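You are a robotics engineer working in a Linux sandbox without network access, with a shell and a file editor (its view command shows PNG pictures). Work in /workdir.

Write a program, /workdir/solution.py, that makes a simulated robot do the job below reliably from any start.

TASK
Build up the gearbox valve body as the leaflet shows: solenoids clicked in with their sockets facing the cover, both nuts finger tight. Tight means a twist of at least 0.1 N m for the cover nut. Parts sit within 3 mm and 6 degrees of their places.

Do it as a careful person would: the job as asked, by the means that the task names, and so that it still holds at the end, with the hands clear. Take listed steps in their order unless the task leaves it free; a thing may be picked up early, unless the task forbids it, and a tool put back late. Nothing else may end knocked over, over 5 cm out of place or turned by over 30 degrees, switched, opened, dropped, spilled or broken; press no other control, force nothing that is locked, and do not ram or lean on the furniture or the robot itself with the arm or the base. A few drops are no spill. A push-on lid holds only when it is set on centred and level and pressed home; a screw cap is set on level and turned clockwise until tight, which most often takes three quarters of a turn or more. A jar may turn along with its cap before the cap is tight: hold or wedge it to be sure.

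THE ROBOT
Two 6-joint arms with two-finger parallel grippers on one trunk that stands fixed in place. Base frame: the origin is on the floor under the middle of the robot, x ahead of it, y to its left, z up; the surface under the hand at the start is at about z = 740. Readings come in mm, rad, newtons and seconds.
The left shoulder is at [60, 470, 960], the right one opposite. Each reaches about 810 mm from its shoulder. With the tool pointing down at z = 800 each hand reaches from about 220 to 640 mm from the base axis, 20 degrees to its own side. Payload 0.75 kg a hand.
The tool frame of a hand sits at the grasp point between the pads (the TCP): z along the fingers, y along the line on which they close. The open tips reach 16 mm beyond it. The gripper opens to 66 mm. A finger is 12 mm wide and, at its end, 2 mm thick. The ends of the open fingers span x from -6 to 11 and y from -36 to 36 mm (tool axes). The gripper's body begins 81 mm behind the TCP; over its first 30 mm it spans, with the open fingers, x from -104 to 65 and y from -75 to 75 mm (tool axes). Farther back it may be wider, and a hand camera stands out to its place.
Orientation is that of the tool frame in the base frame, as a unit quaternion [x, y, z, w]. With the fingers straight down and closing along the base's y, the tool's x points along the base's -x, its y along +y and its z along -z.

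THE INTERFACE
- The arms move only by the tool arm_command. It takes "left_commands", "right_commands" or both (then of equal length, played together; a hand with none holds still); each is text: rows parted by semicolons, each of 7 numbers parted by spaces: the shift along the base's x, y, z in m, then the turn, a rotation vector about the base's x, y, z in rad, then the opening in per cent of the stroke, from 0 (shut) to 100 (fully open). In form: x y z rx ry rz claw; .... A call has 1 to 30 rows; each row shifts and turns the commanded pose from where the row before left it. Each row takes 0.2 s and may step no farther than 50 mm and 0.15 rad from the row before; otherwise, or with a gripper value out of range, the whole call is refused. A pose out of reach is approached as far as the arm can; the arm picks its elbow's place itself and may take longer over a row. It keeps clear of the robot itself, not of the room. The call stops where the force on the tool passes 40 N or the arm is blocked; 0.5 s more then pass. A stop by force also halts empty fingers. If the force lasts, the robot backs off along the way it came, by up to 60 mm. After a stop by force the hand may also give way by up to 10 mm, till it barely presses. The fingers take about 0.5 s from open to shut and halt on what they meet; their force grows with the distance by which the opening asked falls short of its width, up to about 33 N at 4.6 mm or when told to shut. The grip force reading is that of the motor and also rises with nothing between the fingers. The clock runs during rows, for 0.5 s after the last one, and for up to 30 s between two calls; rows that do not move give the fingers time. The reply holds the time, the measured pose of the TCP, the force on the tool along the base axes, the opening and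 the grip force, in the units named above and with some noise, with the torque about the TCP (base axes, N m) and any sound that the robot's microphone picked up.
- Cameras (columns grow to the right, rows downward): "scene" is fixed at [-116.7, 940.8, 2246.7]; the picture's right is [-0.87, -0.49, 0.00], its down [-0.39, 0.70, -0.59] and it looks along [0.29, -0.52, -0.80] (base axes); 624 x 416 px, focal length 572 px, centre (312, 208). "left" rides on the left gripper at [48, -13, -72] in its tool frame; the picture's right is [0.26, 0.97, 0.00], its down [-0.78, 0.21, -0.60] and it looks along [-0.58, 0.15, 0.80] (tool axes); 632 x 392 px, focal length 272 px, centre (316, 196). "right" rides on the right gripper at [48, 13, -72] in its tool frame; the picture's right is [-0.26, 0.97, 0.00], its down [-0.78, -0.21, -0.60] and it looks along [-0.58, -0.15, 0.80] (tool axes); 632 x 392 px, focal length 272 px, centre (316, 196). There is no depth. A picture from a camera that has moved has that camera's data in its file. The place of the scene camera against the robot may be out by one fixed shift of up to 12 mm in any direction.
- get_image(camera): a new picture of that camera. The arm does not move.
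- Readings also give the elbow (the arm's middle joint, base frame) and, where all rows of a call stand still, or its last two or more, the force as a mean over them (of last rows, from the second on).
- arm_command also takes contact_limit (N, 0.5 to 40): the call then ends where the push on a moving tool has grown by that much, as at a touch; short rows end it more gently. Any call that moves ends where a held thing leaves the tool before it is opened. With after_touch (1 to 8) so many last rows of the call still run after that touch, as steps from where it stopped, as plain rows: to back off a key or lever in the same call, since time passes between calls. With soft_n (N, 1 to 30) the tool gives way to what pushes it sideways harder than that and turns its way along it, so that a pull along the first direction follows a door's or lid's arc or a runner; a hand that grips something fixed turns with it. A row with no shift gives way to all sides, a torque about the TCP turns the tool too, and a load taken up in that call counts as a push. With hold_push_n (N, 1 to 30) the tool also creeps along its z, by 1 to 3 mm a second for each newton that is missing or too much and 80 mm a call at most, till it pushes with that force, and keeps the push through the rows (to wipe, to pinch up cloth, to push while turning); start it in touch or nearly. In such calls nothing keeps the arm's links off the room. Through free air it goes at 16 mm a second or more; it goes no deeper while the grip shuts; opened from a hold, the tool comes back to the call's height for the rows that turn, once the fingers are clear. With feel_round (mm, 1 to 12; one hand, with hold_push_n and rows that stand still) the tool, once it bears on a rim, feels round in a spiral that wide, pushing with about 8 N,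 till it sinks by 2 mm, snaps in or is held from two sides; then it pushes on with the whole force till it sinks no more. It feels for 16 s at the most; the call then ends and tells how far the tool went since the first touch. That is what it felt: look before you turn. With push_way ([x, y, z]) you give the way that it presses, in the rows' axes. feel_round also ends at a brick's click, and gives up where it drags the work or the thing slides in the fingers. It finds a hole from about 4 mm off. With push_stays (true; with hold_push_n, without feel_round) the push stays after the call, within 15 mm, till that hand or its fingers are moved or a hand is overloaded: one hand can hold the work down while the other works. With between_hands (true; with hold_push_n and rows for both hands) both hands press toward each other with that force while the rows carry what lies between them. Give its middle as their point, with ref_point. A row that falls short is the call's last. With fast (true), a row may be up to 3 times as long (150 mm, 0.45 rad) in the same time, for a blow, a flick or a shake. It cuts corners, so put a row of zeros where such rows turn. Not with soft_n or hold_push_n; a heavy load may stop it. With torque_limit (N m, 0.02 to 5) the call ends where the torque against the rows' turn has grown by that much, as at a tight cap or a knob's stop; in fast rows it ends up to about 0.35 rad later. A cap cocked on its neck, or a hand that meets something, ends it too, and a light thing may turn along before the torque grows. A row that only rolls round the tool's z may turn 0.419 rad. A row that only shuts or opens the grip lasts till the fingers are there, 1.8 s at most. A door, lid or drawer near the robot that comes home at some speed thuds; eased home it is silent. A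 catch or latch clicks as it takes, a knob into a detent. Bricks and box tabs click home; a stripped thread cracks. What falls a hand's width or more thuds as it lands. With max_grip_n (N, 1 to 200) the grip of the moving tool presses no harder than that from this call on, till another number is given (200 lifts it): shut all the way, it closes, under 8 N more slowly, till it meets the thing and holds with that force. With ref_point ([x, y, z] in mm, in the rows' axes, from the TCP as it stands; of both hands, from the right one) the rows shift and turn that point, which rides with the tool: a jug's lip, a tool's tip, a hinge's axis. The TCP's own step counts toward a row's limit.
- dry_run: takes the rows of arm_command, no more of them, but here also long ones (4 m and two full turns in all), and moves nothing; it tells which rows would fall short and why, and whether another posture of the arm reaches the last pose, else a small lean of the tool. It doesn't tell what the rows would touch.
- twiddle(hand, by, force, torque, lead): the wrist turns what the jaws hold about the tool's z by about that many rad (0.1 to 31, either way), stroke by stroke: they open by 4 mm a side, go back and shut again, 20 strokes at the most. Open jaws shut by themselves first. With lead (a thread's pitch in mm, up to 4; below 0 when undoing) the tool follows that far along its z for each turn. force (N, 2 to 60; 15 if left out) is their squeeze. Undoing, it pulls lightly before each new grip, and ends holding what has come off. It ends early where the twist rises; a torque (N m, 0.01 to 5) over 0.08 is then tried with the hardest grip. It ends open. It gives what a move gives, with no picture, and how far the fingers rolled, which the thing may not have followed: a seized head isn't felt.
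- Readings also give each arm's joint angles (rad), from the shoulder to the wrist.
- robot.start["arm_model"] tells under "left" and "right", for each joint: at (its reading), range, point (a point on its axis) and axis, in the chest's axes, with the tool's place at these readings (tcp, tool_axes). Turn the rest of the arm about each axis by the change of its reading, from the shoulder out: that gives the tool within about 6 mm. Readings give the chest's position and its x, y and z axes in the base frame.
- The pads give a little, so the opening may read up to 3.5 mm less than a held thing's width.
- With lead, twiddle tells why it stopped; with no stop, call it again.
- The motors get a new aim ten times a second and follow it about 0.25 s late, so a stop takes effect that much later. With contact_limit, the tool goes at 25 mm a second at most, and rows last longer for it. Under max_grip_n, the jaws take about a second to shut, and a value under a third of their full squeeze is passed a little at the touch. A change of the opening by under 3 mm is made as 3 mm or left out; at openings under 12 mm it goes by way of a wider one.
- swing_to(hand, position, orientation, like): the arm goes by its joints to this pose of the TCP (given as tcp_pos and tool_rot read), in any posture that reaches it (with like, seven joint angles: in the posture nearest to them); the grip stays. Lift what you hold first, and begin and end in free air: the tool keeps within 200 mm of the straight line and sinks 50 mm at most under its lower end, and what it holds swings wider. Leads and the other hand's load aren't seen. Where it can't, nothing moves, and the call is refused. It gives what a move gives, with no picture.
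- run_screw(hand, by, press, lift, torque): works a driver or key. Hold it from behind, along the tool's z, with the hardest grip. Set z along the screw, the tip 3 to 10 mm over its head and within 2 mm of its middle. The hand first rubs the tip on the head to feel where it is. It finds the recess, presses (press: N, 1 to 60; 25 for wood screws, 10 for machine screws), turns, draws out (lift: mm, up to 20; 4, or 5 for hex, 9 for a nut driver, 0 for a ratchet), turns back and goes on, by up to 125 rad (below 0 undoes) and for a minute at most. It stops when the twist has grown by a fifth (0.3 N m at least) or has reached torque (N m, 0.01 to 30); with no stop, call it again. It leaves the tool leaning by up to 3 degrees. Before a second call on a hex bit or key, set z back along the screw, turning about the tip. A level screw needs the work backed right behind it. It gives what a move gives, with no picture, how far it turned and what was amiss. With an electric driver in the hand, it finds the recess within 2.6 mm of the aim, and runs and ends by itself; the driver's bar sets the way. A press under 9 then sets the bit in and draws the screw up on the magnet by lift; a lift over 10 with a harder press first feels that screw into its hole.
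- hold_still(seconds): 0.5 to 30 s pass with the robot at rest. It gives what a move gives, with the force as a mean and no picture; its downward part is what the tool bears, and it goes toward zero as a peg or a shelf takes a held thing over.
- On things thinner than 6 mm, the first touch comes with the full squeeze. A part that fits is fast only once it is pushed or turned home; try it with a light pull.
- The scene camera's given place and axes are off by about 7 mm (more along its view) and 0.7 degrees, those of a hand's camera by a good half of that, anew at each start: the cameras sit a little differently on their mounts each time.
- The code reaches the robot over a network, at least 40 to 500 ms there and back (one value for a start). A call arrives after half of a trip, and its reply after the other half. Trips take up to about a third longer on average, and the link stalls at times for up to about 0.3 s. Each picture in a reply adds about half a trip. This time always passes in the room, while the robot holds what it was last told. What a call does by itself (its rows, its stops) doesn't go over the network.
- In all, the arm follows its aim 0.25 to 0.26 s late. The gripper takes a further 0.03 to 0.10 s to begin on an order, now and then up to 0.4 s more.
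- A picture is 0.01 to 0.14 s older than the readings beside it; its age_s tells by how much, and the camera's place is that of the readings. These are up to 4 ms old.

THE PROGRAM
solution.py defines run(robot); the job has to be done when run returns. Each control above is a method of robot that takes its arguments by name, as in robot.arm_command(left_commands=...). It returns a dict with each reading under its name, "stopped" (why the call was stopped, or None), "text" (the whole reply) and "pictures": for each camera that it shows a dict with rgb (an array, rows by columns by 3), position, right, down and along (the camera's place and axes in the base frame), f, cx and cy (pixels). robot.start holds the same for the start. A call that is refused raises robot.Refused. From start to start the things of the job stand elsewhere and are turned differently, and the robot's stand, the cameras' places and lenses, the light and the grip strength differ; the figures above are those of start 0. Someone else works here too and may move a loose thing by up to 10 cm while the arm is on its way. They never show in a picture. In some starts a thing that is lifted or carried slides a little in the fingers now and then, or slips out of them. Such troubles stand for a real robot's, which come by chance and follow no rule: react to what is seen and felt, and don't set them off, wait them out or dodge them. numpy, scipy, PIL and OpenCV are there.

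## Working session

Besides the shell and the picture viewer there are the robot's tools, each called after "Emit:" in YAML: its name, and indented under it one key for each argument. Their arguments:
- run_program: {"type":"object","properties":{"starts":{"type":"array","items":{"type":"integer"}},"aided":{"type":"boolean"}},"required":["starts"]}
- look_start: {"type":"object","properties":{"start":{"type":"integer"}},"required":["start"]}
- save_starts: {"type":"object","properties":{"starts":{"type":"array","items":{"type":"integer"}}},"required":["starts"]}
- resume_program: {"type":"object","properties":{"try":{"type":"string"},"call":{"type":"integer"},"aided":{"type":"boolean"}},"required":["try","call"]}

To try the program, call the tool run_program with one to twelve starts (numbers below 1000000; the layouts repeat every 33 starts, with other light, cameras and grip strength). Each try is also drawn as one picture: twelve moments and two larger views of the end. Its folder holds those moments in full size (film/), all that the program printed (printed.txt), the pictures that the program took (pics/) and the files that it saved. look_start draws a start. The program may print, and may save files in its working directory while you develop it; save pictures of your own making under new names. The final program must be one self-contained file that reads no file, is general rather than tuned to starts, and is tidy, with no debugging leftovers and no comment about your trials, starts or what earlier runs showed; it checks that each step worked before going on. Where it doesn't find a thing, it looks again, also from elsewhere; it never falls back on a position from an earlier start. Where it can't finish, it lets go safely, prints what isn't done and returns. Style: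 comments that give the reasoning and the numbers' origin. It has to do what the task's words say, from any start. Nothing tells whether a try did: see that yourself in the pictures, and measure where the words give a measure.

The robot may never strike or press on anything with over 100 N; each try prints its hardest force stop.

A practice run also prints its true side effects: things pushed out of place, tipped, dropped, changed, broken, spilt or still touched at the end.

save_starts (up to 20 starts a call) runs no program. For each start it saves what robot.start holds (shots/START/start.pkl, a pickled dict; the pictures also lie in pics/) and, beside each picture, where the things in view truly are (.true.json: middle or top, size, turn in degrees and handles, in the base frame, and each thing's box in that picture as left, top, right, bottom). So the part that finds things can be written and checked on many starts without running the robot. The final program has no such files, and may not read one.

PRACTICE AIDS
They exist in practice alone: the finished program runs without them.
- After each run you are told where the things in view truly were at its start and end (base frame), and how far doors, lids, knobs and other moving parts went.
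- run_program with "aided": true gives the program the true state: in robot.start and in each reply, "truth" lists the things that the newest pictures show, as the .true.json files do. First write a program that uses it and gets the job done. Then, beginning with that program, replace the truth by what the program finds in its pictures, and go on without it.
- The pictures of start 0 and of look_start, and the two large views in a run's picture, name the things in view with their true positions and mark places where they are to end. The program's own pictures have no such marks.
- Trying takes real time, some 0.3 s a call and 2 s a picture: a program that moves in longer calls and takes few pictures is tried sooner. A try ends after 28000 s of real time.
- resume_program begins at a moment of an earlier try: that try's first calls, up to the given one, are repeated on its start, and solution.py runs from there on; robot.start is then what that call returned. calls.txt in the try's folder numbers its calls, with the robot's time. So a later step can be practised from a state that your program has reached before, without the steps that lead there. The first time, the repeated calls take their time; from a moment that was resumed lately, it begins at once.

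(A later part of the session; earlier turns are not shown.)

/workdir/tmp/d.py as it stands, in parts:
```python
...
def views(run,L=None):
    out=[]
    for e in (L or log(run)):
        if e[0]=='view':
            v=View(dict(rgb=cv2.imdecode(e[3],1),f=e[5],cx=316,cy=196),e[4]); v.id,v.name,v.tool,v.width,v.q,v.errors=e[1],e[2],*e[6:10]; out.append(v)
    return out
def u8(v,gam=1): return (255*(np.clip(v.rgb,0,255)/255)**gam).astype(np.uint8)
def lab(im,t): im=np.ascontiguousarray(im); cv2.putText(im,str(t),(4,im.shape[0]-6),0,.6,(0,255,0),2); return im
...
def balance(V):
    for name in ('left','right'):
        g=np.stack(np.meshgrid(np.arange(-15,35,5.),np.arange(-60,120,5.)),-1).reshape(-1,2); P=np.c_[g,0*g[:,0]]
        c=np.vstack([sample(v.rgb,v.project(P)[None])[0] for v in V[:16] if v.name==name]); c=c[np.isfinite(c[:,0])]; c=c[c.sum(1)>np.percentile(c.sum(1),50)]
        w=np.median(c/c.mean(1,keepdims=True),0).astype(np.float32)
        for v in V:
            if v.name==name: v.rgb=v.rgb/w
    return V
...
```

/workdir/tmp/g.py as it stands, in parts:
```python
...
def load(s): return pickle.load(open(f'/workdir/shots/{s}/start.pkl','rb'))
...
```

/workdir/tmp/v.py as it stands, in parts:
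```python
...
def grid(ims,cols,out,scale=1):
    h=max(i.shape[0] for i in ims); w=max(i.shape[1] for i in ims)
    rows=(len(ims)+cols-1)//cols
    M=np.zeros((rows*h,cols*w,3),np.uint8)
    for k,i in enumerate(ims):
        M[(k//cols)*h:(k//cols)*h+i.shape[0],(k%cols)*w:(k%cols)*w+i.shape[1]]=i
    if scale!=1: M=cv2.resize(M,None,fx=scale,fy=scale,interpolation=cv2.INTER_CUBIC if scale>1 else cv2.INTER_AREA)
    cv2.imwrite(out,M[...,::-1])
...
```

```bash
cd /workdir && cat src/c_arm.py src/d_parts.py
```

```text
# ---------------------------------------------------------------- one arm

# Link lengths and joint ranges, from robot.start["arm_model"]. The upper arm is cranked by CRANK.
UPPER_ARM, CRANK, FOREARM, HAND = 305.85, 0.19595, 300.0, 199.7
LONGEST_REACH = 598.0  # of the wrist; straighter than this, the elbow no longer follows well
# The wrist stays bent by 0.3 rad at least, as its two rolls line up at zero.
JOINT_LOW, JOINT_HIGH = np.array([[-2.9, -1.7, 0.1, -2.0, 0.3, -2.9], [2.9, 1.17, 2.9, 2.0, 2.1, 2.9]])
STIFFNESS = np.array([300.0, 280.0, 380.0, 60.0, 65.0, 60.0])  # N m / rad, roughly: torque over lag while pressing
STROKE = 66.0
# Unknowns of the calibration and how large they may be: six joint offsets, the camera's shift and turn on its
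# mount, and the shift and turn of the robot's frame against the body.
SPREAD = np.array([0.002, 0.01, 0.01, 0.08, 0.08, 0.08] + [8] * 3 + [0.007] * 3 + [300, 300, 6, 0.3])


def lead(q, way):
    """How far each joint's aim must lie ahead of where it is to stop, moving up (way 1) or down (way -1).

    Friction grows with the load, so the sag and the friction of shoulder and elbow both go by the links' levers.
    The factors are fitted to slow sweeps of each joint in free air.
    """
    a, b, c = np.sin([q[1] + CRANK, q[1] + q[2], q[1] + q[2] + q[4]])
    up = np.array([2.1, -7.4 * a - 1.7 * b, 1.1 * b - 4.4 * c, 3.0, 3.5 - 1.8 * c, 2.0])
    down = np.array([-2.1, -24.9 * a - 19.7 * b - 2.5 * c, -15.1 * b - 5.0 * c, -3.0, -3.5 - 1.8 * c, -2.0])
    return np.where(way > 0, up, down) / 1000


def eased(length, pace):
    """Fractions of a way, one for each row, that start and end gently and step about pace at the most."""
    count = max(1, int(np.ceil(1.4 * length / pace)))
    u = np.arange(1, count + 1) / count
    return 0.75 * (1 - np.cos(np.pi * u)) / 2 + 0.25 * u


class Arm:
    """An arm with its hand camera. Poses are the true ones in the body's frame; q are joint readings.

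    The readings are off by a constant angle in each joint, so these are worked out from pictures of the body.
    """

    def __init__(self, robot, name):
        self.robot, self.name, self.side = robot, name, (-1 if name == "left" else 1)
        self.shoulder = np.array([60.0, -470.0 * self.side, 960.0])
        self.mount = rz(15 * DEG * self.side) @ at(51, 0, -72.3) @ ry(-36.7 * DEG) @ rz(np.pi / 2)
        self.errors, self.sights, self.fingers = np.zeros(16), [], None
        self.way, self.trim, self.opening = np.ones(6), np.zeros(6), STROKE
        self.read(robot.start)
        self.aim = self.q.copy()

    # -- kinematics

    def links(self, q):
        """The frames after each joint, in the robot's frame."""
        s, frames, T = self.side, [], at(*self.shoulder)
        for step in (rz(s * q[0]), ry(q[1] + CRANK), at(z=UPPER_ARM) @ ry(q[2] - CRANK), at(z=FOREARM) @ rz(s * q[3]),
                     ry(q[4]), rz(s * q[5]) @ at(z=HAND)):
            T = T @ step
            frames.append(T)
        return frames

    def chain(self, q):
        return self.links(q)[-1]

    def unchain(self, T):
        """The joint angles for a pose in the robot's frame, and the wrist's distance from the shoulder."""
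        w = T[:3, 3] - HAND * T[:3, 2] - self.shoulder
        waist, reach = np.arctan2(w[1], w[0]), np.linalg.norm(w)
        bend = np.arccos(np.clip((reach ** 2 - UPPER_ARM ** 2 - FOREARM ** 2) / (2 * UPPER_ARM * FOREARM), -1, 1))
        lift = np.arctan2(np.hypot(w[0], w[1]), w[2]) - np.arctan2(FOREARM * np.sin(bend), UPPER_ARM + FOREARM * np.cos(bend))
        M = (rz(waist) @ ry(lift + bend))[:3, :3].T @ T[:3, :3]
        return np.array([self.side * waist, lift - CRANK, bend + CRANK, self.side * np.arctan2(M[1, 2], M[0, 2]),
                         np.arccos(np.clip(M[2, 2], -1, 1)), self.side * np.arctan2(M[2, 1], -M[2, 0])]), reach

    def base(self, errors=None):
        """The robot's frame in that of the body, which stands about 490 mm ahead with its top at 790 mm."""
        e = self.errors if errors is None else errors
        return at(*e[12:15]) @ rz(e[15]) @ at(-490, -30, -790)

    def tool(self, q=None, errors=None):
        e = self.errors if errors is None else errors
        return self.base(e) @ self.chain((self.q if q is None else q) + e[:6])

    def camera(self, errors=None):
        """The camera's pose in the tool frame."""
        return nudge(self.mount, (self.errors if errors is None else errors)[6:12])

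    def joints(self, T):
        q, reach = self.unchain(inv(self.base()) @ T)
        return q - self.errors[:6], reach

    def reaches(self, T):
        q, reach = self.joints(T)
        return reach < LONGEST_REACH and (q > JOINT_LOW).all() and (q < JOINT_HIGH).all()

    def outward(self, point):
        """The azimuth from the shoulder to a point."""
        d = np.asarray(point)[:2] - apply(self.base(), self.shoulder)[:2]
        return np.arctan2(d[1], d[0])

    def jacobian(self, point):
        """Shift of a point that rides on the tool, and the tool's turn, for each joint's turn."""
        frames = [self.base() @ T for T in self.links(self.q + self.errors[:6])]
        axes = [T[:3, k] * (self.side if k == 2 else 1) for T, k in zip(frames, (2, 1, 1, 2, 1, 2))]
        return np.array([np.r_[np.cross(a, point - T[:3, 3]), a] for a, T in zip(axes, frames)]).T

    # -- moving

    def read(self, reply):
        self.reply = reply
        self.q = self.unchain(pose(Rotation.from_quat(reply[self.name + "_tool_rot"]).as_matrix(), reply[self.name + "_tcp_pos"]))[0]
        self.width = reply[self.name + "_opening"]

    def swing(self, T):
        """Goes to T in free air. Unlike rows, this also tells exactly what the commanded pose is."""
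        q = self.joints(T)[0]
        self.way = np.sign(q - self.q)
        self.aim = q + lead(q, self.way)
        A = self.chain(self.aim)
        self.read(self.robot.swing_to(hand=self.name, position=A[:3, 3].tolist(),
                                      orientation=Rotation.from_matrix(A[:3, :3]).as_quat().tolist()))

    def rows(self, a, b):
        """Rows from one joint aim to another, within the limits of 50 mm and 0.15 rad a row."""
        d = gap(self.chain(a), self.chain(b))
        if np.linalg.norm(d[:3]) < 48 and np.linalg.norm(d[3:]) < 0.145 and abs(b - a).max() < 0.5:
            return [d / [1000, 1000, 1000, 1, 1, 1]]
        return self.rows(a, (a + b) / 2) + self.rows((a + b) / 2, b)

    def send(self, aims, **options):
        """Plays joint aims as rows. Returns False where the robot stopped them or fell short."""
        claw = np.clip(100 * self.opening / STROKE, 0, 100)
        rows = [row for a, b in zip([self.aim] + aims, aims) for row in self.rows(a, b)]
        for first in range(0, len(rows), 30):
            text = ";".join(" ".join(f"{v:.6f}" for v in (*row, claw)) for row in rows[first:first + 30])
            self.read(self.robot.arm_command(**{self.name + "_commands": text}, **options))
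            if self.reply["stopped"] or "out of reach" in self.reply["text"]:
                self.aim = self.q.copy()  # after a stop the commanded pose is the measured one
                return False
        self.aim = aims[-1]
        return True

    def follow(self, path, extra=0.0, **options):
        """Moves through joint readings, each aim set ahead by the friction and sag to be expected."""
        aims, last = [], self.q
        for q in path:
            moving = abs(q - last) > 0.0015
            self.way, last = np.where(moving, np.sign(q - last), self.way), np.where(moving, q, last)
            aims.append(q + lead(q, self.way) + self.trim + extra)
        return self.send(aims, **options)

    def line(self, start, end, pace):
        d = gap(start, end)
        return [self.joints(nudge(start, u * d))[0] for u in eased(max(np.linalg.norm(d[:3]), 250 * np.linalg.norm(d[3:])), pace)]

    def arc(self, start, end, pace):
        """A way that is straight in the joints, and so stays within reach."""
        a, b = self.joints(start)[0], self.joints(end)[0]
        length = max(np.linalg.norm(gap(start, end)[:3]), 250 * abs(b - a).max())
        return [a + u * (b - a) for u in eased(length, pace)]

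    def move(self, T, pace=25.0, **options):
        return self.follow(self.line(self.tool(), T, pace), **options)

    def settle(self, T, point=(0, 0, 0), tolerance=0.5, height=1.5):
        """Corrects until the point (tool frame) is within tolerance sideways and within height of where T puts it."""
        for _ in range(7):
            now = self.tool()
            miss = np.r_[apply(T, point) - apply(now, point), gap(now, T)[3:]]
            if np.hypot(*miss[:2]) < tolerance and abs(miss[2]) < height and np.linalg.norm(miss[3:]) < 0.02:
                return True
            # Damped, since the aims scatter by some mrad in a way that hardly moves the tool.
            J = self.jacobian(apply(now, point)) * np.array([1, 1, 0.5, 60, 60, 60])[:, None]
            step = np.linalg.solve(J.T @ J + 50.0 ** 2 * np.eye(6), J.T @ (miss * [1, 1, 0.5, 60, 60, 60]))
            self.way = np.where(abs(step) > [0.0005, 0.002, 0.001, 0.001, 0.001, 0.002], np.sign(step), self.way)
            self.trim = np.clip(self.trim + 0.6 * step, -0.03, 0.03)
            q = self.joints(T)[0]
            self.send([q + lead(q, self.way) + self.trim])
        return False

    def grip(self, opening, force=200):
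        """Sets the opening in mm and returns the width that the fingers stop at."""
        self.opening = opening
        self.send([self.aim], max_grip_n=force)
        return self.width

    # -- looking

    def look(self):
        picture = self.robot.get_image(camera=self.name)["pictures"][self.name]
        return View(picture, self.tool() @ self.camera())

    def facing(self, point, attitude, distance, row=110.0):
        """The tool pose with this attitude that shows the point in that picture row, which the fingers leave free."""
        ray = unit(np.array([0, (row - 196) / 272, 1]))
        return at(*(np.array(point) - apply(attitude @ self.camera(), distance * ray))) @ attitude

    def learn(self, view, fit):
        """Takes a sight of the body into the calibration and moves the view to where it then stands."""
        # The readings are good to about 0.25 mm and 1.2 mrad at the tool.
        lever = np.eye(6)
        lever[:3, 3:] = np.cross(np.eye(3), fit.T[:3, 3] - self.tool()[:3, 3]).T
        cov = 0.3 * fit.cov + lever @ np.diag([0.25 ** 2] * 3 + [0.0012 ** 2] * 3) @ lever.T
        self.sights.append((self.q.copy(), inv(view.T) @ fit.T, np.linalg.cholesky(np.linalg.inv(cov)).T))
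        self.calibrate()
        view.T = self.tool() @ self.camera()

    def calibrate(self):
        def misses(x):
            e = x * SPREAD
            camera = self.camera(e)
            out = [x] + [weight @ gap(np.eye(4), self.tool(q, e) @ camera @ seen) for q, seen, weight in self.sights[-30:]]
            if self.fingers:
                out.append(self.fingers[1] @ gap(np.eye(4), camera @ self.fingers[0]))
            return np.concatenate(out)

        self.errors = least_squares(misses, self.errors / SPREAD, loss="soft_l1", f_scale=2.0, x_scale="jac", max_nfev=12).x * SPREAD

    def learn_fingers(self, views):
        """Finds the camera's place against the open fingers, which alone stay dark in all of the views."""
        view = views[-1]
        view = View({"rgb": view.rgb, "f": view.f, "cx": view.centre[0] + 0.5, "cy": view.centre[1] + 0.5}, self.mount)
        fit = fit_fingers(view, np.median([v.rgb.max(2) for v in views], 0).astype(np.float32))
        if fit.share > 0.6:
            self.fingers = (inv(self.mount) @ fit.T, np.linalg.cholesky(np.linalg.inv(0.3 * fit.cov)).T)
            self.calibrate()


# ---------------------------------------------------------------- the parts
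# Each part has its origin in the middle of its top and z up. Sizes are read from rectified hand camera pictures.

# Hue range (degrees), least and most saturation, least and most brightness against the wood's, all with the body
# taken as neutral grey. The wood itself has a hue of 32 and a saturation of 0.42.
PAINTS = {"orange": (10, 28, 0.6, 1, 0.3, 9), "yellow": (44, 62, 0.62, 1, 0.6, 9), "green": (110, 150, 0.35, 1, 0.2, 9),
          "blue": (205, 235, 0.45, 1, 0.2, 9), "red": (-20, 13, 0.33, 1, 0.25, 9), "purple": (245, 295, 0.25, 1, 0.2, 9),
          "brass": (35, 54, 0.51, 1, 0.2, 9), "mesh": (25, 54, 0.35, 1, 0.15, 0.95), "grey": (0, 360, 0, 0.22, 0.6, 9),
          "white": (0, 360, 0, 0.22, 0.8, 9), "dark": (0, 360, 0, 1, 0, 0.55)}
# Sections of a finger: z, least and most x (tool axes), thickness. Read from side views by the other hand.
FINGER = np.array([[-74, -22, 22, 24], [-48, -26, 28, 27], [-33, -21, 20, 22], [-9, -9.5, 14.6, 13], [16.3, -0.4, 9.4, 2.5]])


def painted(view, paint):
    if paint not in view.masks:
        hue, saturation, value = cv2.split(cv2.cvtColor(cv2.GaussianBlur(view.rgb, (0, 0), 0.6), cv2.COLOR_RGB2HSV))
        wood = (abs(hue - 32) < 5) & (abs(saturation - 0.42) < 0.08)
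        value = value / (np.median(value[wood]) if wood.sum() > 3000 else np.percentile(value, 75))
        h0, h1, s0, s1, v0, v1 = PAINTS[paint]
        view.masks[paint] = (((hue - h0) % 360 <= h1 - h0) & (saturation >= s0) & (saturation <= s1)
                             & (value >= v0) & (value <= v1)).astype(np.float32)
    return view.masks[paint]


def post(x, y, radius, bottom, top, end=None):
    """A solid: an upright cylinder, drawn out along a line if that has another end."""
    return (x, y, *((x, y) if end is None else end), radius, bottom, top)


def distances(points, solids):
    """How far each point lies outside each solid (below zero inside)."""
    solids, p = np.asarray(solids, float), points[..., None, :]
    line, d = solids[:, 2:4] - solids[:, :2], p[..., :2] - solids[:, :2]
    u = np.clip((d * line).sum(-1) / ((line ** 2).sum(1) + 1e-9), 0, 1)
    aside = np.linalg.norm(d - u[..., None] * line, axis=-1) - solids[:, 4]
    above = np.maximum(p[..., 2] - solids[:, 6], solids[:, 5] - p[..., 2])
    return np.where((aside > 0) & (above > 0), np.hypot(aside, above), np.maximum(aside, above))


def behind_fingers(view, places):
    """Which of the places the fingers hide."""
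    p, eye = apply(inv(view.tool), places), apply(inv(view.tool), view.T[:3, 3])
    z = np.arange(-50.0, 16.4, 2.0)
    u = (z - eye[2]) / np.maximum(p[:, 2:] - eye[2], 1e-6)
    x, y = (eye[k] + u * (p[:, k:k + 1] - eye[k]) for k in (0, 1))
    low, high, thick = (np.interp(z, FINGER[:, 0], FINGER[:, k]) for k in (1, 2, 3))
    return ((u < 1) & (x > low - 1) & (x < high + 1) & (abs(abs(y) - (view.width + thick) / 2) < thick / 2 + 0.5)).any(1)


def ring(z, radius, count=None, y=0.0):
    return circle(0, y, z, radius, count or int(12 + 1.6 * radius))


def rim(eye, z, radius, face=0):
    """What shows of a ring on a cylinder: all of it on an end that faces the eye (1 top, -1 bottom), else the near side."""
    edges = ring(z, radius)
    return edges if face * (eye[2] - z) > 0 else edges[edges[:, :2] @ eye[:2] > 1.5 * radius ** 2]


def flanks(eye, path, radius):
    """The two silhouettes of a tube along a path of places and directions."""
    side = np.c_[radius * unit(np.cross(path[:, 3:], eye - path[:, :3])), np.zeros((len(path), 3))]
    return np.vstack([path + side, path - side])


def barrel(eye, radius, top, bottom):
    steep = abs(unit(eye)[2])
    return flanks(eye, line((0, 0, top), (0, 0, bottom), int(1 + (top - bottom) / 2.5 * np.sqrt(1 - steep ** 2))), radius)


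def polygon(corners, z, count):
    return np.vstack([line((*a, z), (*b, z), count) for a, b in zip(corners, corners[1:])])


def solenoid_outline(eye):
    top = ring(0, 13.8, 44)
    edges = [top[top[:, 0] > -10.5], polygon([(-12, 8), (-22.7, 8), (-22.7, -8), (-12, -8)], 0, 6), barrel(eye, 13.8, -1, -43),
             rim(eye, -29.5, 13.8), barrel(eye, 7.7, -46, -63)]
    if eye[0] < -30:  # the black face of the socket
        edges += [line((-22.8, -6, z), (-22.8, 6, z), 5) for z in (-3, -15)]
    return edges


def pipe_outline(eye):
    a = (np.arange(5) + 0.5) * np.pi / 10
    bend = np.stack([0 * a, 12 + 10 * np.cos(a), -15 + 10 * np.sin(a), 0 * a, -np.sin(a), np.cos(a)], 1)
    half = np.vstack([line((0, 22, -52), (0, 22, -15), 12), bend, line((0, 12, -5), (0, 0, -5), 4)])
    feet = [ring(-53, 5, 16, y) for y in (-22, 22)]
    return [flanks(eye, np.vstack([half, half * [1, -1, 1, 1, -1, 1]]), 4.9)] + [f[np.cross(f[:, 3:], [0, 0, 1]) @ unit(eye - f[0, :3]) > 0.2] for f in feet]


def nut_outline(eye):
    corners = [(7.5 * np.cos(a), 7.5 * np.sin(a)) for a in np.arange(7) * np.pi / 3]
    return [ring(0, 4.1, 24), polygon(corners, 0, 3), rim(eye, -12.5, 8.5)]


def cover_outline(eye):
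    sides = [line((x, -82, 0), (x, 82, 0), 36) for x in (-22, 22)] + [line((-15, y, 0), (15, y, 0), 10) for y in (-90, 90)]
    return sides + [ring(0, 4.2, 20, y) for y in (-78, 78)] + [ring(1.5, 15.6, 20, y) for y in (-40, 0, 40)]


class Kind:
    """What the parts of one sort share.

    outline(eye) lists their edges. marks are (points, paint, share): so many of the points show that paint (None:
    the part's own), or with a share below zero do not show it. period is the turn that leaves a part looking the
    same (0 if it is round). stored is the height of its top at the start and floor that of what it stands in or on.
    """

    def __init__(self, name, height, solids, outline, marks, period, stored, floor):
        self.name, self.height, self.solids, self.outline, self.period = name, height, np.array(solids, float), outline, period
        self.marks = [(points[:, :3], paint, share) for points, paint, share in marks]
        self.stored, self.floor = stored, floor

    def edges(self, view, T, floor):
        """The edge points that neither the part itself, the floor round it nor the fingers hide."""
        eye = apply(inv(T), view.T[:3, 3])
        edges = np.vstack(self.outline(eye))
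        rays = edges[:, None, :3] + unit(eye - edges[:, :3])[:, None] * np.arange(3, 40, 4.0)[:, None]
        places = apply(T, edges[:, :3])
        return edges[(distances(rays, self.solids).min((1, 2)) > -1.5) & (places[:, 2] > floor) & ~behind_fingers(view, places)]

    def likeness(self, view, paint, R, places, count=None):
        """How well the paints match (0 to 1) for a part that is turned by R, at each of the places."""
        score = np.ones(len(places))
        for points, own, share in self.marks[:count]:
            live = np.flatnonzero(score > 0.3)
            for part in np.array_split(live, len(live) // 30000 + 1) if len(live) else []:
                shown = np.nan_to_num(sample(painted(view, own or paint), view.project(places[part, None] + points @ R.T))).mean(1)
                score[part] *= np.minimum(1, shown / share if share > 0 else (shown - 1) / share)
        return score

    def contrast(self, view, T, floor, R, places, blur):
        """How clearly the outline shows (0 to 1) at each of many poses near T, given by their turns and places."""
        edges = self.edges(view, T, floor)
        if len(edges) < 6:
            return np.zeros(len(places))
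        normal = blur * edge_normals(view, T, edges)[2]
        uv = view.project(places[:, None] + edges[:, :3] @ np.swapaxes(R, -1, -2))
        step = np.nan_to_num(np.linalg.norm(sample(view.rgb, uv + normal) - sample(view.rgb, uv - normal), axis=2))
        return (step / (step + 30)).mean(1)

    def track(self, view, guess, cov, floor=-np.inf):
        """Fits the part near a guess. Random trials come first, as rings that lie close together trap a plain fit."""
        root, rng, best = np.linalg.cholesky(cov), np.random.default_rng(0), np.zeros(6)
        for scale, blur in ((1.0, 2.0), (0.35, 1.2)):
            trials = np.vstack([best, best + scale * rng.normal(size=(400, 6))])
            d = trials @ root.T
            score = self.contrast(view, nudge(guess, d[0]), floor, Rotation.from_rotvec(d[:, 3:]).as_matrix() @ guess[:3, :3],
                                  guess[:3, 3] + d[:, :3], blur)
            best = trials[(score - 0.002 * (trials ** 2).sum(1)).argmax()]
        return Fit(view, view.rgb, lambda T: self.edges(view, T, floor), lambda slope, level: slope > 6, guess, cov, (3, 2, 2),
                   nudge(guess, root @ best))

    def find(self, view, paint, top, floor, centre, radius):
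        """Fits of the parts that stand with their tops at this height within radius of centre, the best first."""
        steps, size = np.arange(-radius, radius, 2.0), self.size()
        places = np.stack(np.meshgrid(steps + centre[0], steps + centre[1], [top]), -1).reshape(-1, 3)
        places = places[view.shows(view.project(places)) & (np.linalg.norm(places - view.T[:3, 3], axis=1) < 420)]
        # The first mark looks the same at any turn, so it can weed out places before turns are tried.
        places = places[self.likeness(view, paint, np.eye(3), places, 1) > 0.5]
        turns = [rz(a) for a in (np.arange(0, self.period, min(0.25, 5 / size)) if self.period else [0.0])]
        scores = np.array([self.likeness(view, paint, R[:3, :3], places) for R in turns])
        fits = []
        while scores.size and scores.max() > 0.55 and len(fits) < 8:
            peak = places[scores.max(0).argmax()]
            near, options = np.linalg.norm(places - peak, axis=1) < size + 12, []
            for R, score in zip(turns, scores):
                live = np.flatnonzero(near & (score > 0.4))
                if len(live):
                    value = self.contrast(view, at(*peak) @ R, floor, R[:3, :3], places[live], 1.5) * np.sqrt(score[live])
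                    options.append((value.max(), at(*places[live[value.argmax()]]) @ R))
            guess = max(options, key=lambda option: option[0])[1]
            fit = self.track(view, guess, spread(2, 2, 1.5, 0.005, 0.005, 3 / size if self.period else 0.01), floor)
            fit.quality = fit.share * self.likeness(view, paint, fit.T[:3, :3], fit.T[None, :3, 3])[0]
            fits.append(fit)
            scores[:, near & (np.linalg.norm(places - guess[:3, 3], axis=1) < size + 12) | (places == peak).all(1)] = 0
        return sorted(fits, key=lambda fit: -fit.quality)

    def size(self):
        return (abs(self.solids[:, :4]).max(1) + self.solids[:, 4]).max()


def spots(*points):
    return np.array(points, float)


SOLENOID = Kind("solenoid", 66, [post(0, 0, 14, -44, 0), post(0, 0, 8, -66, 0), post(-14, 0, 9.5, -18, 0)], solenoid_outline,
                [(ring(0, 10, 12), None, 0.95), (spots((-19, 5, 0), (-19, -5, 0), (-15, 0, 0)), None, 0.95),
                 (np.vstack([ring(0, 17, 12)[[0, 1, 2, 3, 9, 10, 11], :3], spots((-19, 12, 0), (-19, -12, 0), (-26, 0, 0))]), None, -0.75)],
                2 * np.pi, 24, -20)
SCREEN = Kind("screen", 40, [post(0, 0, 7, -40, 0)],
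              lambda eye: [rim(eye, -0.5, 6.5, 1), barrel(eye, 6.8, -1, -38), rim(eye, -13, 6.8), rim(eye, -39.5, 6.3, -1)],
              [(ring(0, 4, 8), "dark", 0.95), (ring(-19, 6.8, 16), "mesh", 0.2), (ring(0, 4, 8), "mesh", -0.95), (ring(0, 12, 12), "dark", -0.2)], 0, -4, -32)
PIPE = Kind("pipe", 53, [post(0, -22, 5, -10, 0, (0, 22)), post(0, -22, 5, -53, 0), post(0, 22, 5, -53, 0)], pipe_outline,
            [(spots((0, 0, -5)), None, 0.5), (spots(*[(0, y, -5) for y in range(-14, 15, 4)], *[(0, y, z) for y in (-22, 22) for z in (-13, -20, -27)]), None, 0.95),
             (spots(*[(x, y, -5) for x in (-9, 9) for y in (-10, 0, 10)], (0, 33, -5), (0, -33, -5)), None, -0.85)], np.pi, 9, -32)
PISTON = Kind("piston", 24, [post(0, 0, 15, -24, 0)],
              lambda eye: [rim(eye, 0, 14.8, 1), ring(0, 10.9), barrel(eye, 14.8, -1, -23), rim(eye, -18.5, 14.9), rim(eye, -24, 14.8, -1)],
              [(ring(0, 12.8, 16), None, 0.95), (ring(0, 18, 16), None, -0.9)], 0, -26, TABLE)
SPRING = Kind("spring", 32, [post(0, 0, 9, -32, 0)],
              lambda eye: [rim(eye, -0.5, 8.7, 1), ring(0, 6.3), barrel(eye, 8.6, -1, -31), rim(eye, -31.5, 8.7, -1)],
              [(ring(0, 7.5, 12), None, 0.85), (ring(0, 12, 12), None, -0.7), (ring(-10, 7.5, 12), None, 0.5)], 0, -12, -32)
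COVER = Kind("cover", 26, [post(0, -72, 22, -26, 2, (0, 72))], cover_outline,
             [(ring(0, 10, 6), None, 0.9), (spots(*[(x, y, 0) for x in (-17, 17) for y in range(-84, 85, 24)]), None, 0.95),
              (spots(*[(x, y, 0) for x in (-27, 27) for y in (-70, 0, 70)], (0, 95, 0), (0, -95, 0)), None, -0.8),
              (spots((0, 78, 0), (0, -78, 0)), None, -0.6)], np.pi, -24, TABLE)
NUT = Kind("nut", 13, [post(0, 0, 7.5, -13, 0), post(0, 0, 8.5, -13, -11)], nut_outline,
           [(ring(0, 5.6, 12), None, 0.7), (ring(0, 1.8, 6), "dark", 0.7), (ring(0, 13, 12), None, -0.7)], np.pi / 3, -37, TABLE)
STOCK = ([(SOLENOID, paint) for paint in ("blue", "yellow", "green", "orange")] + [(SPRING, paint) for paint in ("red", "white", "purple")]
         + [(SCREEN, "dark"), (PIPE, "brass"), (PISTON, "grey"), (COVER, "grey"), (NUT, "brass")])
```

```bash
cd /workdir && cat src/xc.py src/x4.py src/x6.py src/z_dev.py src/xr.py; cat tmp/build.sh tmp/d.py tmp/g.py tmp/v.py tmp/a24.py tmp/a25.py
```

```text
def calibrate(arm):
    s = -arm.side
    arm.swing(arm.facing((0, 30 * s, 0), pointing(arm.outward((0, 0))), 300, 130))
    view = arm.look(); fit = search_body(view)
    arm.learn(view, fit); views = [view]
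    for (x, y), turn, tilt, lean, dist in (((0, 40), 60, 0, 0, 210), ((0, 50), 0, 0, 22, 200), ((0, 60), 0, -20, 0, 220), ((0, 40), -60, 0, 0, 210),
                                     ((0, 50), 0, 0, -22, 200), ((0, 0), 0, 25, 0, 190), ((0, 70), 20, 0, 0, 160)):
        for back in range(0, 200, 20):
            p = np.array([x, y * s, 0.]); az = arm.outward(p); p[:2] -= back * np.array([np.cos(az), np.sin(az)])
            T = arm.facing(p, pointing(az, tilt * DEG, lean * DEG) @ rz(turn * DEG * s), dist)
            if arm.reaches(T): break
        arm.follow(arm.arc(arm.tool(), T, 40))
        view = arm.look(); views.append(view)
        fit = fit_body(view, np.eye(4), spread(20, 20, 20, .1, .1, .1), (16, 12, 8, 5, 3, 2))
        if fit.share < .6: fit = search_body(view)
        if fit.hits > 100: arm.learn(view, fit)
        if len(views) == 5: arm.learn_fingers(views)
    note(arm.name, arm.errors * ([1e3] * 6 + [1] * 3 + [1e3] * 3 + [1] * 3 + [1e3]))
def park(a): a.follow(a.arc(a.tool(), at(-170, -a.side * 400 - 30, 210) @ pointing(0), 40))
def setup(robot):
    arms = [Arm(robot, 'left'), Arm(robot, 'right')]
    for a in arms[::-1]: a.swing(at(-170, -a.side * 400 - 30, 210) @ pointing(0))
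    for a in arms:
        if a.name == 'right': a.errors[12:] = arms[0].errors[12:]
        calibrate(a); park(a)
    return arms
def go(a, T, high=110):
    A = a.tool(); A2 = at(z=max(0, high - A[2, 3])) @ A; T2 = at(z=max(0, high - T[2, 3])) @ T
    while not a.reaches(T2) and T2[2, 3] > T[2, 3] + 5: T2 = at(z=-5) @ T2
    a.follow(a.line(A, A2, 25) + a.arc(A2, T2, 30) + a.line(T2, T, 20))
def F(a): return np.array(a.reply[a.name + '_wrist_force'])
def pick(a, P, psi, tilt, gp, w, tag, force=200):
    T = P @ pointing(psi, tilt * DEG) @ at(-gp[0], 0, -gp[1]); a.opening = min(66, w + 12)
    go(a, at(z=45) @ T); note(tag, 'pre', a.look().id)
    a.move(at(z=22) @ T, 12); a.settle(at(z=22) @ T, tolerance=1); note(tag, 'pre2', a.look().id)
    a.move(T, 8); note('  at', gap(a.tool(), T)[:3], F(a), a.look().id)
    note('  width', a.grip(0, force), a.reply[a.name + '_gripper_force'], gap(a.tool(), T)[:3], a.look().id)
    G = inv(a.tool()) @ P; G[1, 3] = 0
    a.move(at(z=45) @ a.tool(), 8); note('  lifted', a.width, F(a), a.look().id)
    return G
def show(a, b, G):
    T = at(-170, -60, 120) @ pointing(-a.side * -1.0) ; go(a, T, 130)
    p = apply(a.tool() @ G, (0, 0, -20))
    for d in (0,):
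        V = b.facing(p, pointing(b.outward(p), 60 * DEG), 170, 90); b.follow(b.arc(b.tool(), V, 40)); note('  side', b.look().id, (a.tool() @ G)[:3, 3]); LOG.append(('held', a.tool() @ G))
    park(b)
def feel(a, T, depth, step=1.5, limit=14):
    for d in np.arange(step, depth, step):
        U = at(z=-d) @ T; ok = a.follow([a.joints(U)[0]]); e = gap(U, a.tool())
        note('    d', d, 'got', d - e[2], e[:2], F(a), a.width)
        if e[2] > limit or not ok: break
def drop(a, w):
    a.grip(w); note('  released', a.look().id); a.move(at(z=45) @ a.tool(), 10); note('  after', a.look().id)
def press(a, p, forces, T=None):
    q = a.joints(T)[0] if T is not None else a.q.copy(); A = a.tool(); J = a.jacobian(np.array(p, float))
    for f in forces:
        ok = a.send([q + lead(q, a.way) + a.trim + J[:3].T @ [0, 0, -f] / 1000 / STIFFNESS] * 2)
        note('   press', f, gap(A, a.tool()) * [1, 1, 1, 57, 57, 57], 'z', a.tool()[2, 3], F(a), a.width)
        if not ok: break
def relax(a):
    a.send([a.q + (lead(a.q, np.ones(6)) + lead(a.q, -np.ones(6))) / 2 + a.trim]); note('   relaxed', a.tool()[2, 3], F(a))
def drop(a, w):
    relax(a); a.grip(w); note('  released', a.tool()[2, 3], a.look().id); a.move(at(z=45) @ a.tool(), 10); note('  after', a.look().id)
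def down(a, T, d, pace=3):
    U = at(z=-d) @ T; a.follow(a.line(T, U, pace)); note('   down', d, gap(U, a.tool()) * [1, 1, 1, 57, 57, 57], 'z', a.tool()[2, 3], F(a), a.width)
    return U
def inspect(a, p, tilts=(-15, 10)):
    a.opening = 66
    for t in tilts:
        T = a.facing(p, pointing(a.outward(p), t * DEG), 190, 100)
        if a.reaches(T): go(a, T, 120); note('  inspect', a.look().id)
def hover(a, T, high=110):
    go(a, T, high); a.settle(T, tolerance=.8); note('hover', T[2, 3], a.joints(T)[1], gap(T, a.tool())[:3], a.look().id)
def run(robot):
    L, R = resumed(robot)
    W = lambda x, y, z: at(x - 489, y - 80, z - 790)
    yaw = 31 * DEG
    P = W(442, 425, 814) @ rz(yaw) @ at(2.5, 0, 0)
    G = pick(L, P @ at(z=-12), 0, 0, (2.5, 4), 28, 'solenoid') @ at(z=12)
    T = at(*SOLENOID_HOLES[0], 66 + 5) @ inv(G); hover(L, T, 130)
    down(L, T, 27)
    press(L, (*SOLENOID_HOLES[0], 0), (5, 10, 15, 20, 25, 30, 35))
    note(L.look().id); drop(L, 40)
    L.grip(8); T = at(*SOLENOID_HOLES[0], 50) @ pointing(0) @ at(-2.5, 0, -16); L.move(T, 8); T = down(L, T, 7)
    press(L, (*SOLENOID_HOLES[0], 40), (5, 15, 25, 30, 35, 38)); relax(L); L.move(at(z=40) @ L.tool())
    inspect(L, (50, 105, 20)); park(L)
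    # screen
    P = W(326, -185, 786)
    G = pick(R, P @ at(z=-7), 31 * DEG, 25, (2.5, 9), 14, 'screen') @ at(z=7)
    T = at(*SCREEN_HOLES[1], 40 + 5) @ rz(.25) @ inv(G); hover(R, T, 100)
    feel(R, T, 45, 3, limit=6)
    press(R, (*SCREEN_HOLES[1], 0), (5, 10, 15, 20))
    drop(R, 26)
    # pipe
    P = W(361, -242, 799) @ rz(yaw)
    G = pick(R, P @ at(0, -10, -7), np.pi / 2, 25, (2.5, 5), 10, 'pipe') @ at(0, 10, 7)
    T = at(-49.2, -98, 53 + 5) @ inv(G); hover(R, T, 110)
    feel(R, T, 45, 3, limit=6)
    press(R, (-49.2, -108, 30), (5, 10, 15))
    drop(R, 26); inspect(R, (-30, -100, 10))
    # piston
    P = W(580, -229, 764)
    G = pick(R, P @ at(z=-3), .9, 35, (4, 12), 30, 'piston') @ at(z=3)
    T = at(*BORES[2], 24 + 5) @ rz(.1) @ inv(G); hover(R, T, 90)
    feel(R, T, 35, 3, limit=6); press(R, (*BORES[2], 0), (5, 10, 15, 20)); drop(R, 42)
    inspect(R, (-34, -10, 10))
def run(robot):
    for a in setup(robot):
        s = -a.side
        for x in (330, 440, 550, 660):
            p = apply(a.base(), (x, s * 290, 750))
            for tilt in (10, 15, 20, 25, 30, 35):
                T = a.facing(p, pointing(0, tilt * DEG), 290, 75)
                if a.reaches(T): break
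            a.follow(a.arc(a.tool(), T, 40)); note('survey', tilt, T[:3, 3], a.look().id)
        if s > 0:
            T = a.facing((255, 60, 60), pointing(-.4, 60 * DEG), 210, 100); note(a.reaches(T), T[:3, 3]); a.follow(a.arc(a.tool(), T, 40)); a.look()
        park(a)


# ---- development harness
import pickle as _pickle, traceback as _tb, time as _time
np.set_printoptions(suppress=True, linewidth=220, precision=2)
LOG = []
_TXT = []
def note(*a):
    _TXT.append(' '.join(str(np.round(x, 2)) if isinstance(x, (float, np.ndarray, np.floating)) else str(x) for x in a))
class _Rec:
    def __init__(s, robot): s._r = robot; s.start = robot.start; s.Refused = robot.Refused; s.n = 0; s.t = 0
    def __getattr__(s, k):
        f = getattr(s._r, k)
        def call(**kw):
            r = f(**kw); s.n += 1; s.t = r.get('t', s.t)
            x = [l for l in r['text'].split('\n') if not l.startswith(('t:', 'left_', 'right_', 'chest', 'left joints', 'right joints', 'taken', 'stops so far'))]
            if x or r.get('stopped'): note('  #%d t=%.1f' % (s.n, s.t), k, r.get('stopped'), x)
            LOG.append(('call', s.n, k, kw, {a: b for a, b in r.items() if a not in ('pictures',)}))
            return r
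        return call
_look = Arm.look
def _look2(self):
    v = _look(self); v.id = self.robot.n
    LOG.append(('view', v.id, self.name, cv2.imencode('.png', v.rgb.astype(np.uint8))[1], v.T.copy(), v.f, self.tool(), self.width, self.q.copy(), self.errors.copy()))
    return v
Arm.look = _look2
_run = run
def run(robot):
    t0 = _time.process_time()
    try: _run(_Rec(robot))
    except BaseException: note(_tb.format_exc()); print(_tb.format_exc()[-600:])
    finally:
        note('cpu', _time.process_time() - t0)
        _pickle.dump(LOG, open('log.pkl', 'wb')); open('notes.txt', 'w').write('\n'.join(_TXT) + '\n')

def resumed(robot):
    arms = [Arm(robot, 'left'), Arm(robot, 'right')]
    for a in arms: a.errors = np.array({'left': [1.2571306696661279e-06, 0.004251194842218487, 0.004775778322281758, -0.011921331731975402, -0.03130268679763118, 0.017274006411428185, 0.4527214120267547, -1.0561720311016662, -0.0519610055574491, -0.002528926101898408, -0.0008540258669237416, 0.006016108400614418, -6.924371542675693, -52.7480707535969, 1.6257529569219817, -0.003579778425856746], 'right': [-1.6035784117377754e-06, 0.0027731713579849542, -0.0002549186759621847, 0.04497831987322961, -0.029014092909496993, 0.02224592747436919, 4.304838019822157, 0.057150424648847974, -8.922299919753582, -0.0042161047180435725, 0.005441845565392406, -0.0065701094257358235, 0.0924184171887815, -57.95211310235409, 0.14328943838896885, -0.014359866840244389]}[a.name]); a.swing(at(z=5) @ a.tool())
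    return arms
#!/bin/bash
cd /workdir/src; cat [a-h]_*.py $1 z_dev.py > ../solution.py; python3 -m py_compile ../solution.py; rm -rf ../__pycache__
import sys,pickle,time,glob
for _f in sorted(glob.glob('/workdir/src/[a-h]_*.py')): exec(compile(open(_f).read(),_f,'exec'))
np.set_printoptions(suppress=True,linewidth=200,precision=2)
from v import grid,plot
def log(run): return pickle.load(open(f'/workdir/runs/{run}/log.pkl','rb'))
def views(run,L=None):
    out=[]
    for e in (L or log(run)):
        if e[0]=='view':
            v=View(dict(rgb=cv2.imdecode(e[3],1),f=e[5],cx=316,cy=196),e[4]); v.id,v.name,v.tool,v.width,v.q,v.errors=e[1],e[2],*e[6:10]; out.append(v)
    return out
def u8(v,gam=1): return (255*(np.clip(v.rgb,0,255)/255)**gam).astype(np.uint8)
def lab(im,t): im=np.ascontiguousarray(im); cv2.putText(im,str(t),(4,im.shape[0]-6),0,.6,(0,255,0),2); return im
def dots(im,uv,s=1,c=(0,255,0)):
    for p in uv:
        if np.isfinite(p).all() and abs(p).max()<5000: cv2.circle(im,tuple(np.round(((p+.5)*s-.5)*8).astype(int)),6,c,-1,cv2.LINE_AA,3)
def balance(V):
    for name in ('left','right'):
        g=np.stack(np.meshgrid(np.arange(-15,35,5.),np.arange(-60,120,5.)),-1).reshape(-1,2); P=np.c_[g,0*g[:,0]]
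        c=np.vstack([sample(v.rgb,v.project(P)[None])[0] for v in V[:16] if v.name==name]); c=c[np.isfinite(c[:,0])]; c=c[c.sum(1)>np.percentile(c.sum(1),50)]
        w=np.median(c/c.mean(1,keepdims=True),0).astype(np.float32)
        for v in V:
            if v.name==name: v.rgb=v.rgb/w
    return V
def crop(v,K,T,floor=-1e9,txt='',z=4,h=150,gam=.8):
    c=v.project(apply(T,(0,0,-K.height/3))); M=np.array([[z,0,h-z*c[0]],[0,z,h-z*c[1]]]); im=cv2.warpAffine(u8(v,gam),M,(2*h,2*h),flags=cv2.INTER_CUBIC)
    e=K.edges(v,T,floor)
    if len(e): dots(im,(v.project(apply(T,e[:,:3]))-c)*z+h)
    cv2.putText(im,txt,(2,12),0,.45,(255,255,255),1); return im
import numpy as np, pickle, json
def load(s): return pickle.load(open(f'/workdir/shots/{s}/start.pkl','rb'))
def ray(p,u,v):
    d=np.array(p['along'])+np.array(p['right'])*(u-p['cx'])/p['f']+np.array(p['down'])*(v-p['cy'])/p['f']
    return d/np.linalg.norm(d)
def hit(p,u,v,z):
    d=ray(p,u,v); o=np.array(p['position']); return o+d*(z-o[2])/d[2]
def proj(p,X):
    d=np.asarray(X,float)-np.array(p['position'])
    return np.stack([p['cx']+p['f']*(d@np.array(p['right']))/(d@np.array(p['along'])),p['cy']+p['f']*(d@np.array(p['down']))/(d@np.array(p['along']))],-1)
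def truth(s):
    th={}
    for c in ('scene','left','right'):
        for t in json.load(open(f'/workdir/shots/{s}/pics/000_{c}.true.json'))['things']:
            th[(t['name'],tuple(t['centre']))]=t
    return list(th.values())
import sys,pickle,cv2,numpy as np
def logs(run): return pickle.load(open(f'/workdir/runs/{run}/log.pkl','rb'))
def img(e): return e[2]['pictures'][e[0]]['rgb']
def grid(ims,cols,out,scale=1):
    h=max(i.shape[0] for i in ims); w=max(i.shape[1] for i in ims)
    rows=(len(ims)+cols-1)//cols
    M=np.zeros((rows*h,cols*w,3),np.uint8)
    for k,i in enumerate(ims):
        M[(k//cols)*h:(k//cols)*h+i.shape[0],(k%cols)*w:(k%cols)*w+i.shape[1]]=i
    if scale!=1: M=cv2.resize(M,None,fx=scale,fy=scale,interpolation=cv2.INTER_CUBIC if scale>1 else cv2.INTER_AREA)
    cv2.imwrite(out,M[...,::-1])
def plot(panels,out,w=1200,h=150):
    cols=[(0,0,0),(200,80,0),(0,0,220),(0,150,0),(150,0,150),(0,150,200)]
    M=np.full((h*len(panels),w,3),255,np.uint8)
    for k,Y in enumerate(panels):
        Y=np.array(Y,float); Y=Y[:,None] if Y.ndim==1 else Y; lo,hi=np.nanmin(Y),np.nanmax(Y)+1e-9
        for c in range(Y.shape[1]):
            P=np.c_[50+np.arange(len(Y))*(w-60)/max(len(Y)-1,1),k*h+8+(hi-Y[:,c])/(hi-lo)*(h-16)]
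            cv2.polylines(M,[(P*16).astype(np.int32)],False,cols[c%6],1,cv2.LINE_AA,4)
        cv2.putText(M,'%.1f'%hi,(0,k*h+14),0,.4,(0,0,0));cv2.putText(M,'%.1f'%lo,(0,k*h+h-6),0,.4,(0,0,0)); cv2.line(M,(0,k*h),(w,k*h),(180,180,180))
    cv2.imwrite(out,M)
from d import *
from g import truth
import collections
S=collections.defaultdict(list); t0=time.time(); bad=[]
for s in (1,2,7,8,15,20,24,31):
    V=balance(views('015_start%d'%s)); by=-20 if s in (7,20) else 80
    TR=[(t['name'].split()[1],np.array([t['centre'][0]-492.5,t['centre'][1]-by]),t['yaw']) for t in truth(s)]
    seen=collections.defaultdict(float)
    for v in V[16:20]+V[21:]:
        for K,p in STOCK:
            for f in K.find(v,p,K.stored,K.floor,v.T[:2,3]+[130,0],280):
                c=apply(f.T,(-4.5,0,0))[:2] if K is SOLENOID else f.T[:2,3]
                m=[(np.linalg.norm(c-t[1]),k) for k,t in enumerate(TR) if t[0]==K.name]
                d,k=min(m) if m else (99,-1)
                q=f.share*f.paint
                if d<8:
                    S[K.name+' true'].append([f.share,f.paint,f.hits,*(c-TR[k][1]),(np.degrees(heading(f.T))-90-TR[k][2]+np.degrees(K.period)/2)%np.degrees(K.period or 1e-9)-np.degrees(K.period)/2]); seen[k]=max(seen[k],q)
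                elif q>.35: S[K.name+' false'].append([f.share,f.paint,f.hits,0,0,0]); bad.append((v,K,p,f,s))
    print(s,[(t[0],round(seen[k],2)) for k,t in enumerate(TR) if seen[k]<.6])
print(time.time()-t0)
for k in sorted(S): v=np.array(S[k]); print(k,len(v),v.min(0),np.median(v,0),v.max(0))
bad.sort(key=lambda b:-b[3].share*b[3].paint); ims=[]
for v,K,p,f,s in bad[:60]:
    im=cv2.resize(u8(v),None,fx=2,fy=2); dots(im,v.project(apply(f.T,K.edges(v,f.T,K.floor)[:,:3])),2); u=(2*v.project(f.T[:3,3])).astype(int); im=np.pad(im,((80,80),(80,80),(0,0)))
    im=im[u[1]:u[1]+160,u[0]:u[0]+160].copy(); cv2.putText(im,'%d %s %.2f %.2f'%(s,K.name[:3],f.share,f.paint),(2,12),0,.45,(255,255,255),1); ims.append(im)
grid(ims,10,'a.png')
from d import *
V={v.id:v for v in balance(views('012_start0')[:16]+views('014_start0'))[16:]}
V2={v.id:v for v in balance(views('012_start0')[:16]+views('013_start0'))[16:]}
W=lambda x,y,z: at(x-492.5,y-80,z-790)
ims=[]
for vs,K,T in (([V[32],V[34],V2[7]],SOLENOID,W(442,425,814)@rz(31*DEG)@at(4.5)),([V[16],V[18],V[21],V2[55]],SCREEN,W(326,-185,786)),([V[16],V[18],V[21],V2[91]],PIPE,W(361,-242,799)@rz(31*DEG)),
   ([V[23],V[25],V2[130]],PISTON,W(580,-229,764)),([V[16],V[18],V[21]],SPRING,W(381,-180,778)),([V[23],V[25]],NUT,W(528,-211,753)@rz(-.3)),([V[28]],COVER,W(609,335,766)@rz(-14*DEG))):
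    for v in vs:
        f=K.track(v,T,spread(3,3,2,.005,.005,.15 if K is NUT else .05),K.floor); p=[p for k,p in STOCK if k is K][0]
        marks=[np.nan_to_num(sample(painted(v,o or p),v.project(apply(f.T,pt))[None])).mean() for pt,o,sh in K.marks]
        print(K.name,v.id,'%.2f'%f.share,gap(T,f.T)*[1,1,1,57,57,57],np.sqrt(np.diag(f.cov))[:3],np.array(marks))
        ims.append(crop(v,K,f.T,K.floor,'%d %.2f'%(v.id,f.share),z=np.linalg.norm(v.T[:3,3]-T[:3,3])/max(K.size()*2,K.height*.9,22)*.75,h=160))
grid(ims,5,'a.png')
```

```bash
cd /workdir && ls runs runs/015_start0 2>/dev/null | head -80; ls shots/0; python3 -c "
import json
d=json.load(open('shots/0/pics/000_scene.true.json')) if False else None
" ; ls shots/0/pics; cat shots/0/pics/*scene.true.json | head -c 5000
```

```text
runs:
004_start0
005_start0
006_start0
007_start0
007_start14
007_start18
007_start7
008_start0
008_start14
008_start7
009_start0
010_start0
010_start12
010_start18
011_start0
012_start0
013_start0
014_start0
015_start1
015_start15
015_start2
015_start20
015_start24
015_start31
015_start7
015_start8
pics
start.pkl
000_left.json
000_left.png
000_left.true.json
000_right.json
000_right.png
000_right.true.json
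000_scene.json
000_scene.png
000_scene.true.json
{"time_s": 0.0, "things": [{"name": "accumulator piston", "centre": [607.0, -87.0, 752.0], "size": [30.0, 30.0, 24.0], "yaw": -97.0, "tilt": 0, "foot_top_z": [740.0, 764.0], "box": [272, 178, 281, 189]}, {"name": "coil spring", "centre": [381.0, -180.0, 762.0], "size": [18.0, 18.0, 32.0], "yaw": -59.0, "tilt": 0, "foot_top_z": [746.0, 778.0], "box": [346, 183, 351, 191]}, {"name": "accumulator piston", "centre": [589.0, -137.0, 752.0], "size": [30.0, 30.0, 24.0], "yaw": -99.0, "tilt": 0, "foot_top_z": [740.0, 764.0]}, {"name": "coil spring", "centre": [408.0, -223.0, 762.0], "size": [18.0, 18.0, 32.0], "yaw": -59.0, "tilt": 0, "foot_top_z": [746.0, 778.0], "box": [345, 172, 350, 180]}, {"name": "accumulator piston", "centre": [580.0, -229.0, 752.0], "size": [30.0, 30.0, 24.0], "yaw": -61.0, "tilt": 0, "foot_top_z": [740.0, 764.0], "box": [300, 154, 309, 165]}, {"name": "coil spring", "centre": [355.0, -137.0, 762.0], "size": [18.0, 18.0, 32.0], "yaw": -59.0, "tilt": 0, "foot_top_z": [746.0, 778.0], "box": [347, 195, 352, 203]}, {"name": "oil screen", "centre": [305.0, -151.0, 766.0], "size": [14.0, 14.0, 40.0], "yaw": -59.0, "tilt": 0, "foot_top_z": [746.0, 786.0], "box": [363, 197, 368, 206]}, {"name": "oil screen", "centre": [326.0, -185.0, 766.0], "size": [14.0, 14.0, 40.0], "yaw": -59.0, "tilt": 0, "foot_top_z": [746.0, 786.0], "box": [362, 188, 367, 196]}, {"name": "feed pipe", "centre": [361.0, -242.0, 772.0], "size": [54.0, 10.0, 53.0], "yaw": -59.0, "tilt": 0, "foot_top_z": [746.0, 799.0], "box": [360, 167, 365, 186]}, {"name": "accumulator cover", "centre": [609.0, 335.0, 755.0], "size": [180.0, 44.0, 30.0], "yaw": -104.0, "tilt": 0, "foot_top_z": [740.0, 770.0], "box": [173, 252, 228, 302]}, {"name": "shift solenoid",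 "centre": [415.0, 468.0, 781.0], "size": [28.0, 37.0, 66.0], "yaw": -59.0, "tilt": 0, "foot_top_z": [748.0, 814.0], "box": [220, 328, 234, 344]}, {"name": "shift solenoid", "centre": [442.0, 425.0, 781.0], "size": [28.0, 37.0, 66.0], "yaw": -59.0, "tilt": 0, "foot_top_z": [748.0, 814.0], "box": [221, 312, 235, 327]}, {"name": "shift solenoid", "centre": [468.0, 383.0, 781.0], "size": [28.0, 37.0, 66.0], "yaw": -59.0, "tilt": 0, "foot_top_z": [748.0, 814.0], "box": [222, 295, 236, 311]}, {"name": "shift solenoid", "centre": [361.0, 435.0, 781.0], "size": [28.0, 37.0, 66.0], "yaw": -59.0, "tilt": 0, "foot_top_z": [748.0, 814.0], "box": [244, 328, 258, 343]}, {"name": "shift solenoid", "centre": [387.0, 392.0, 781.0], "size": [28.0, 37.0, 66.0], "yaw": -59.0, "tilt": 0, "foot_top_z": [748.0, 814.0], "box": [245, 311, 259, 327]}, {"name": "shift solenoid", "centre": [413.0, 349.0, 781.0], "size": [28.0, 37.0, 66.0], "yaw": -59.0, "tilt": 0, "foot_top_z": [748.0, 814.0], "box": [245, 295, 259, 311]}]}
```

View /workdir/start0/pics/000_scene.png

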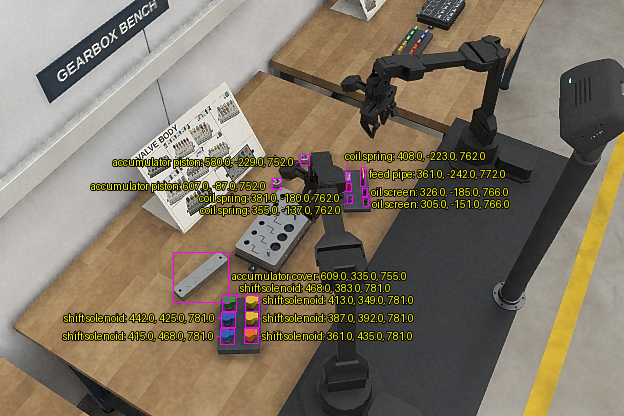

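```bash
cd /workdir/tmp && export OMP_NUM_THREADS=1 && cat > a26.py <<'E'
from d import *
V=balance(views('015_start%s'%sys.argv[1]))
grid([lab(u8(v,.85),v.id) for v in V[16:]],3,'a.png',.9)
E
python3 a26.py 7
```

```text
(no output)
```

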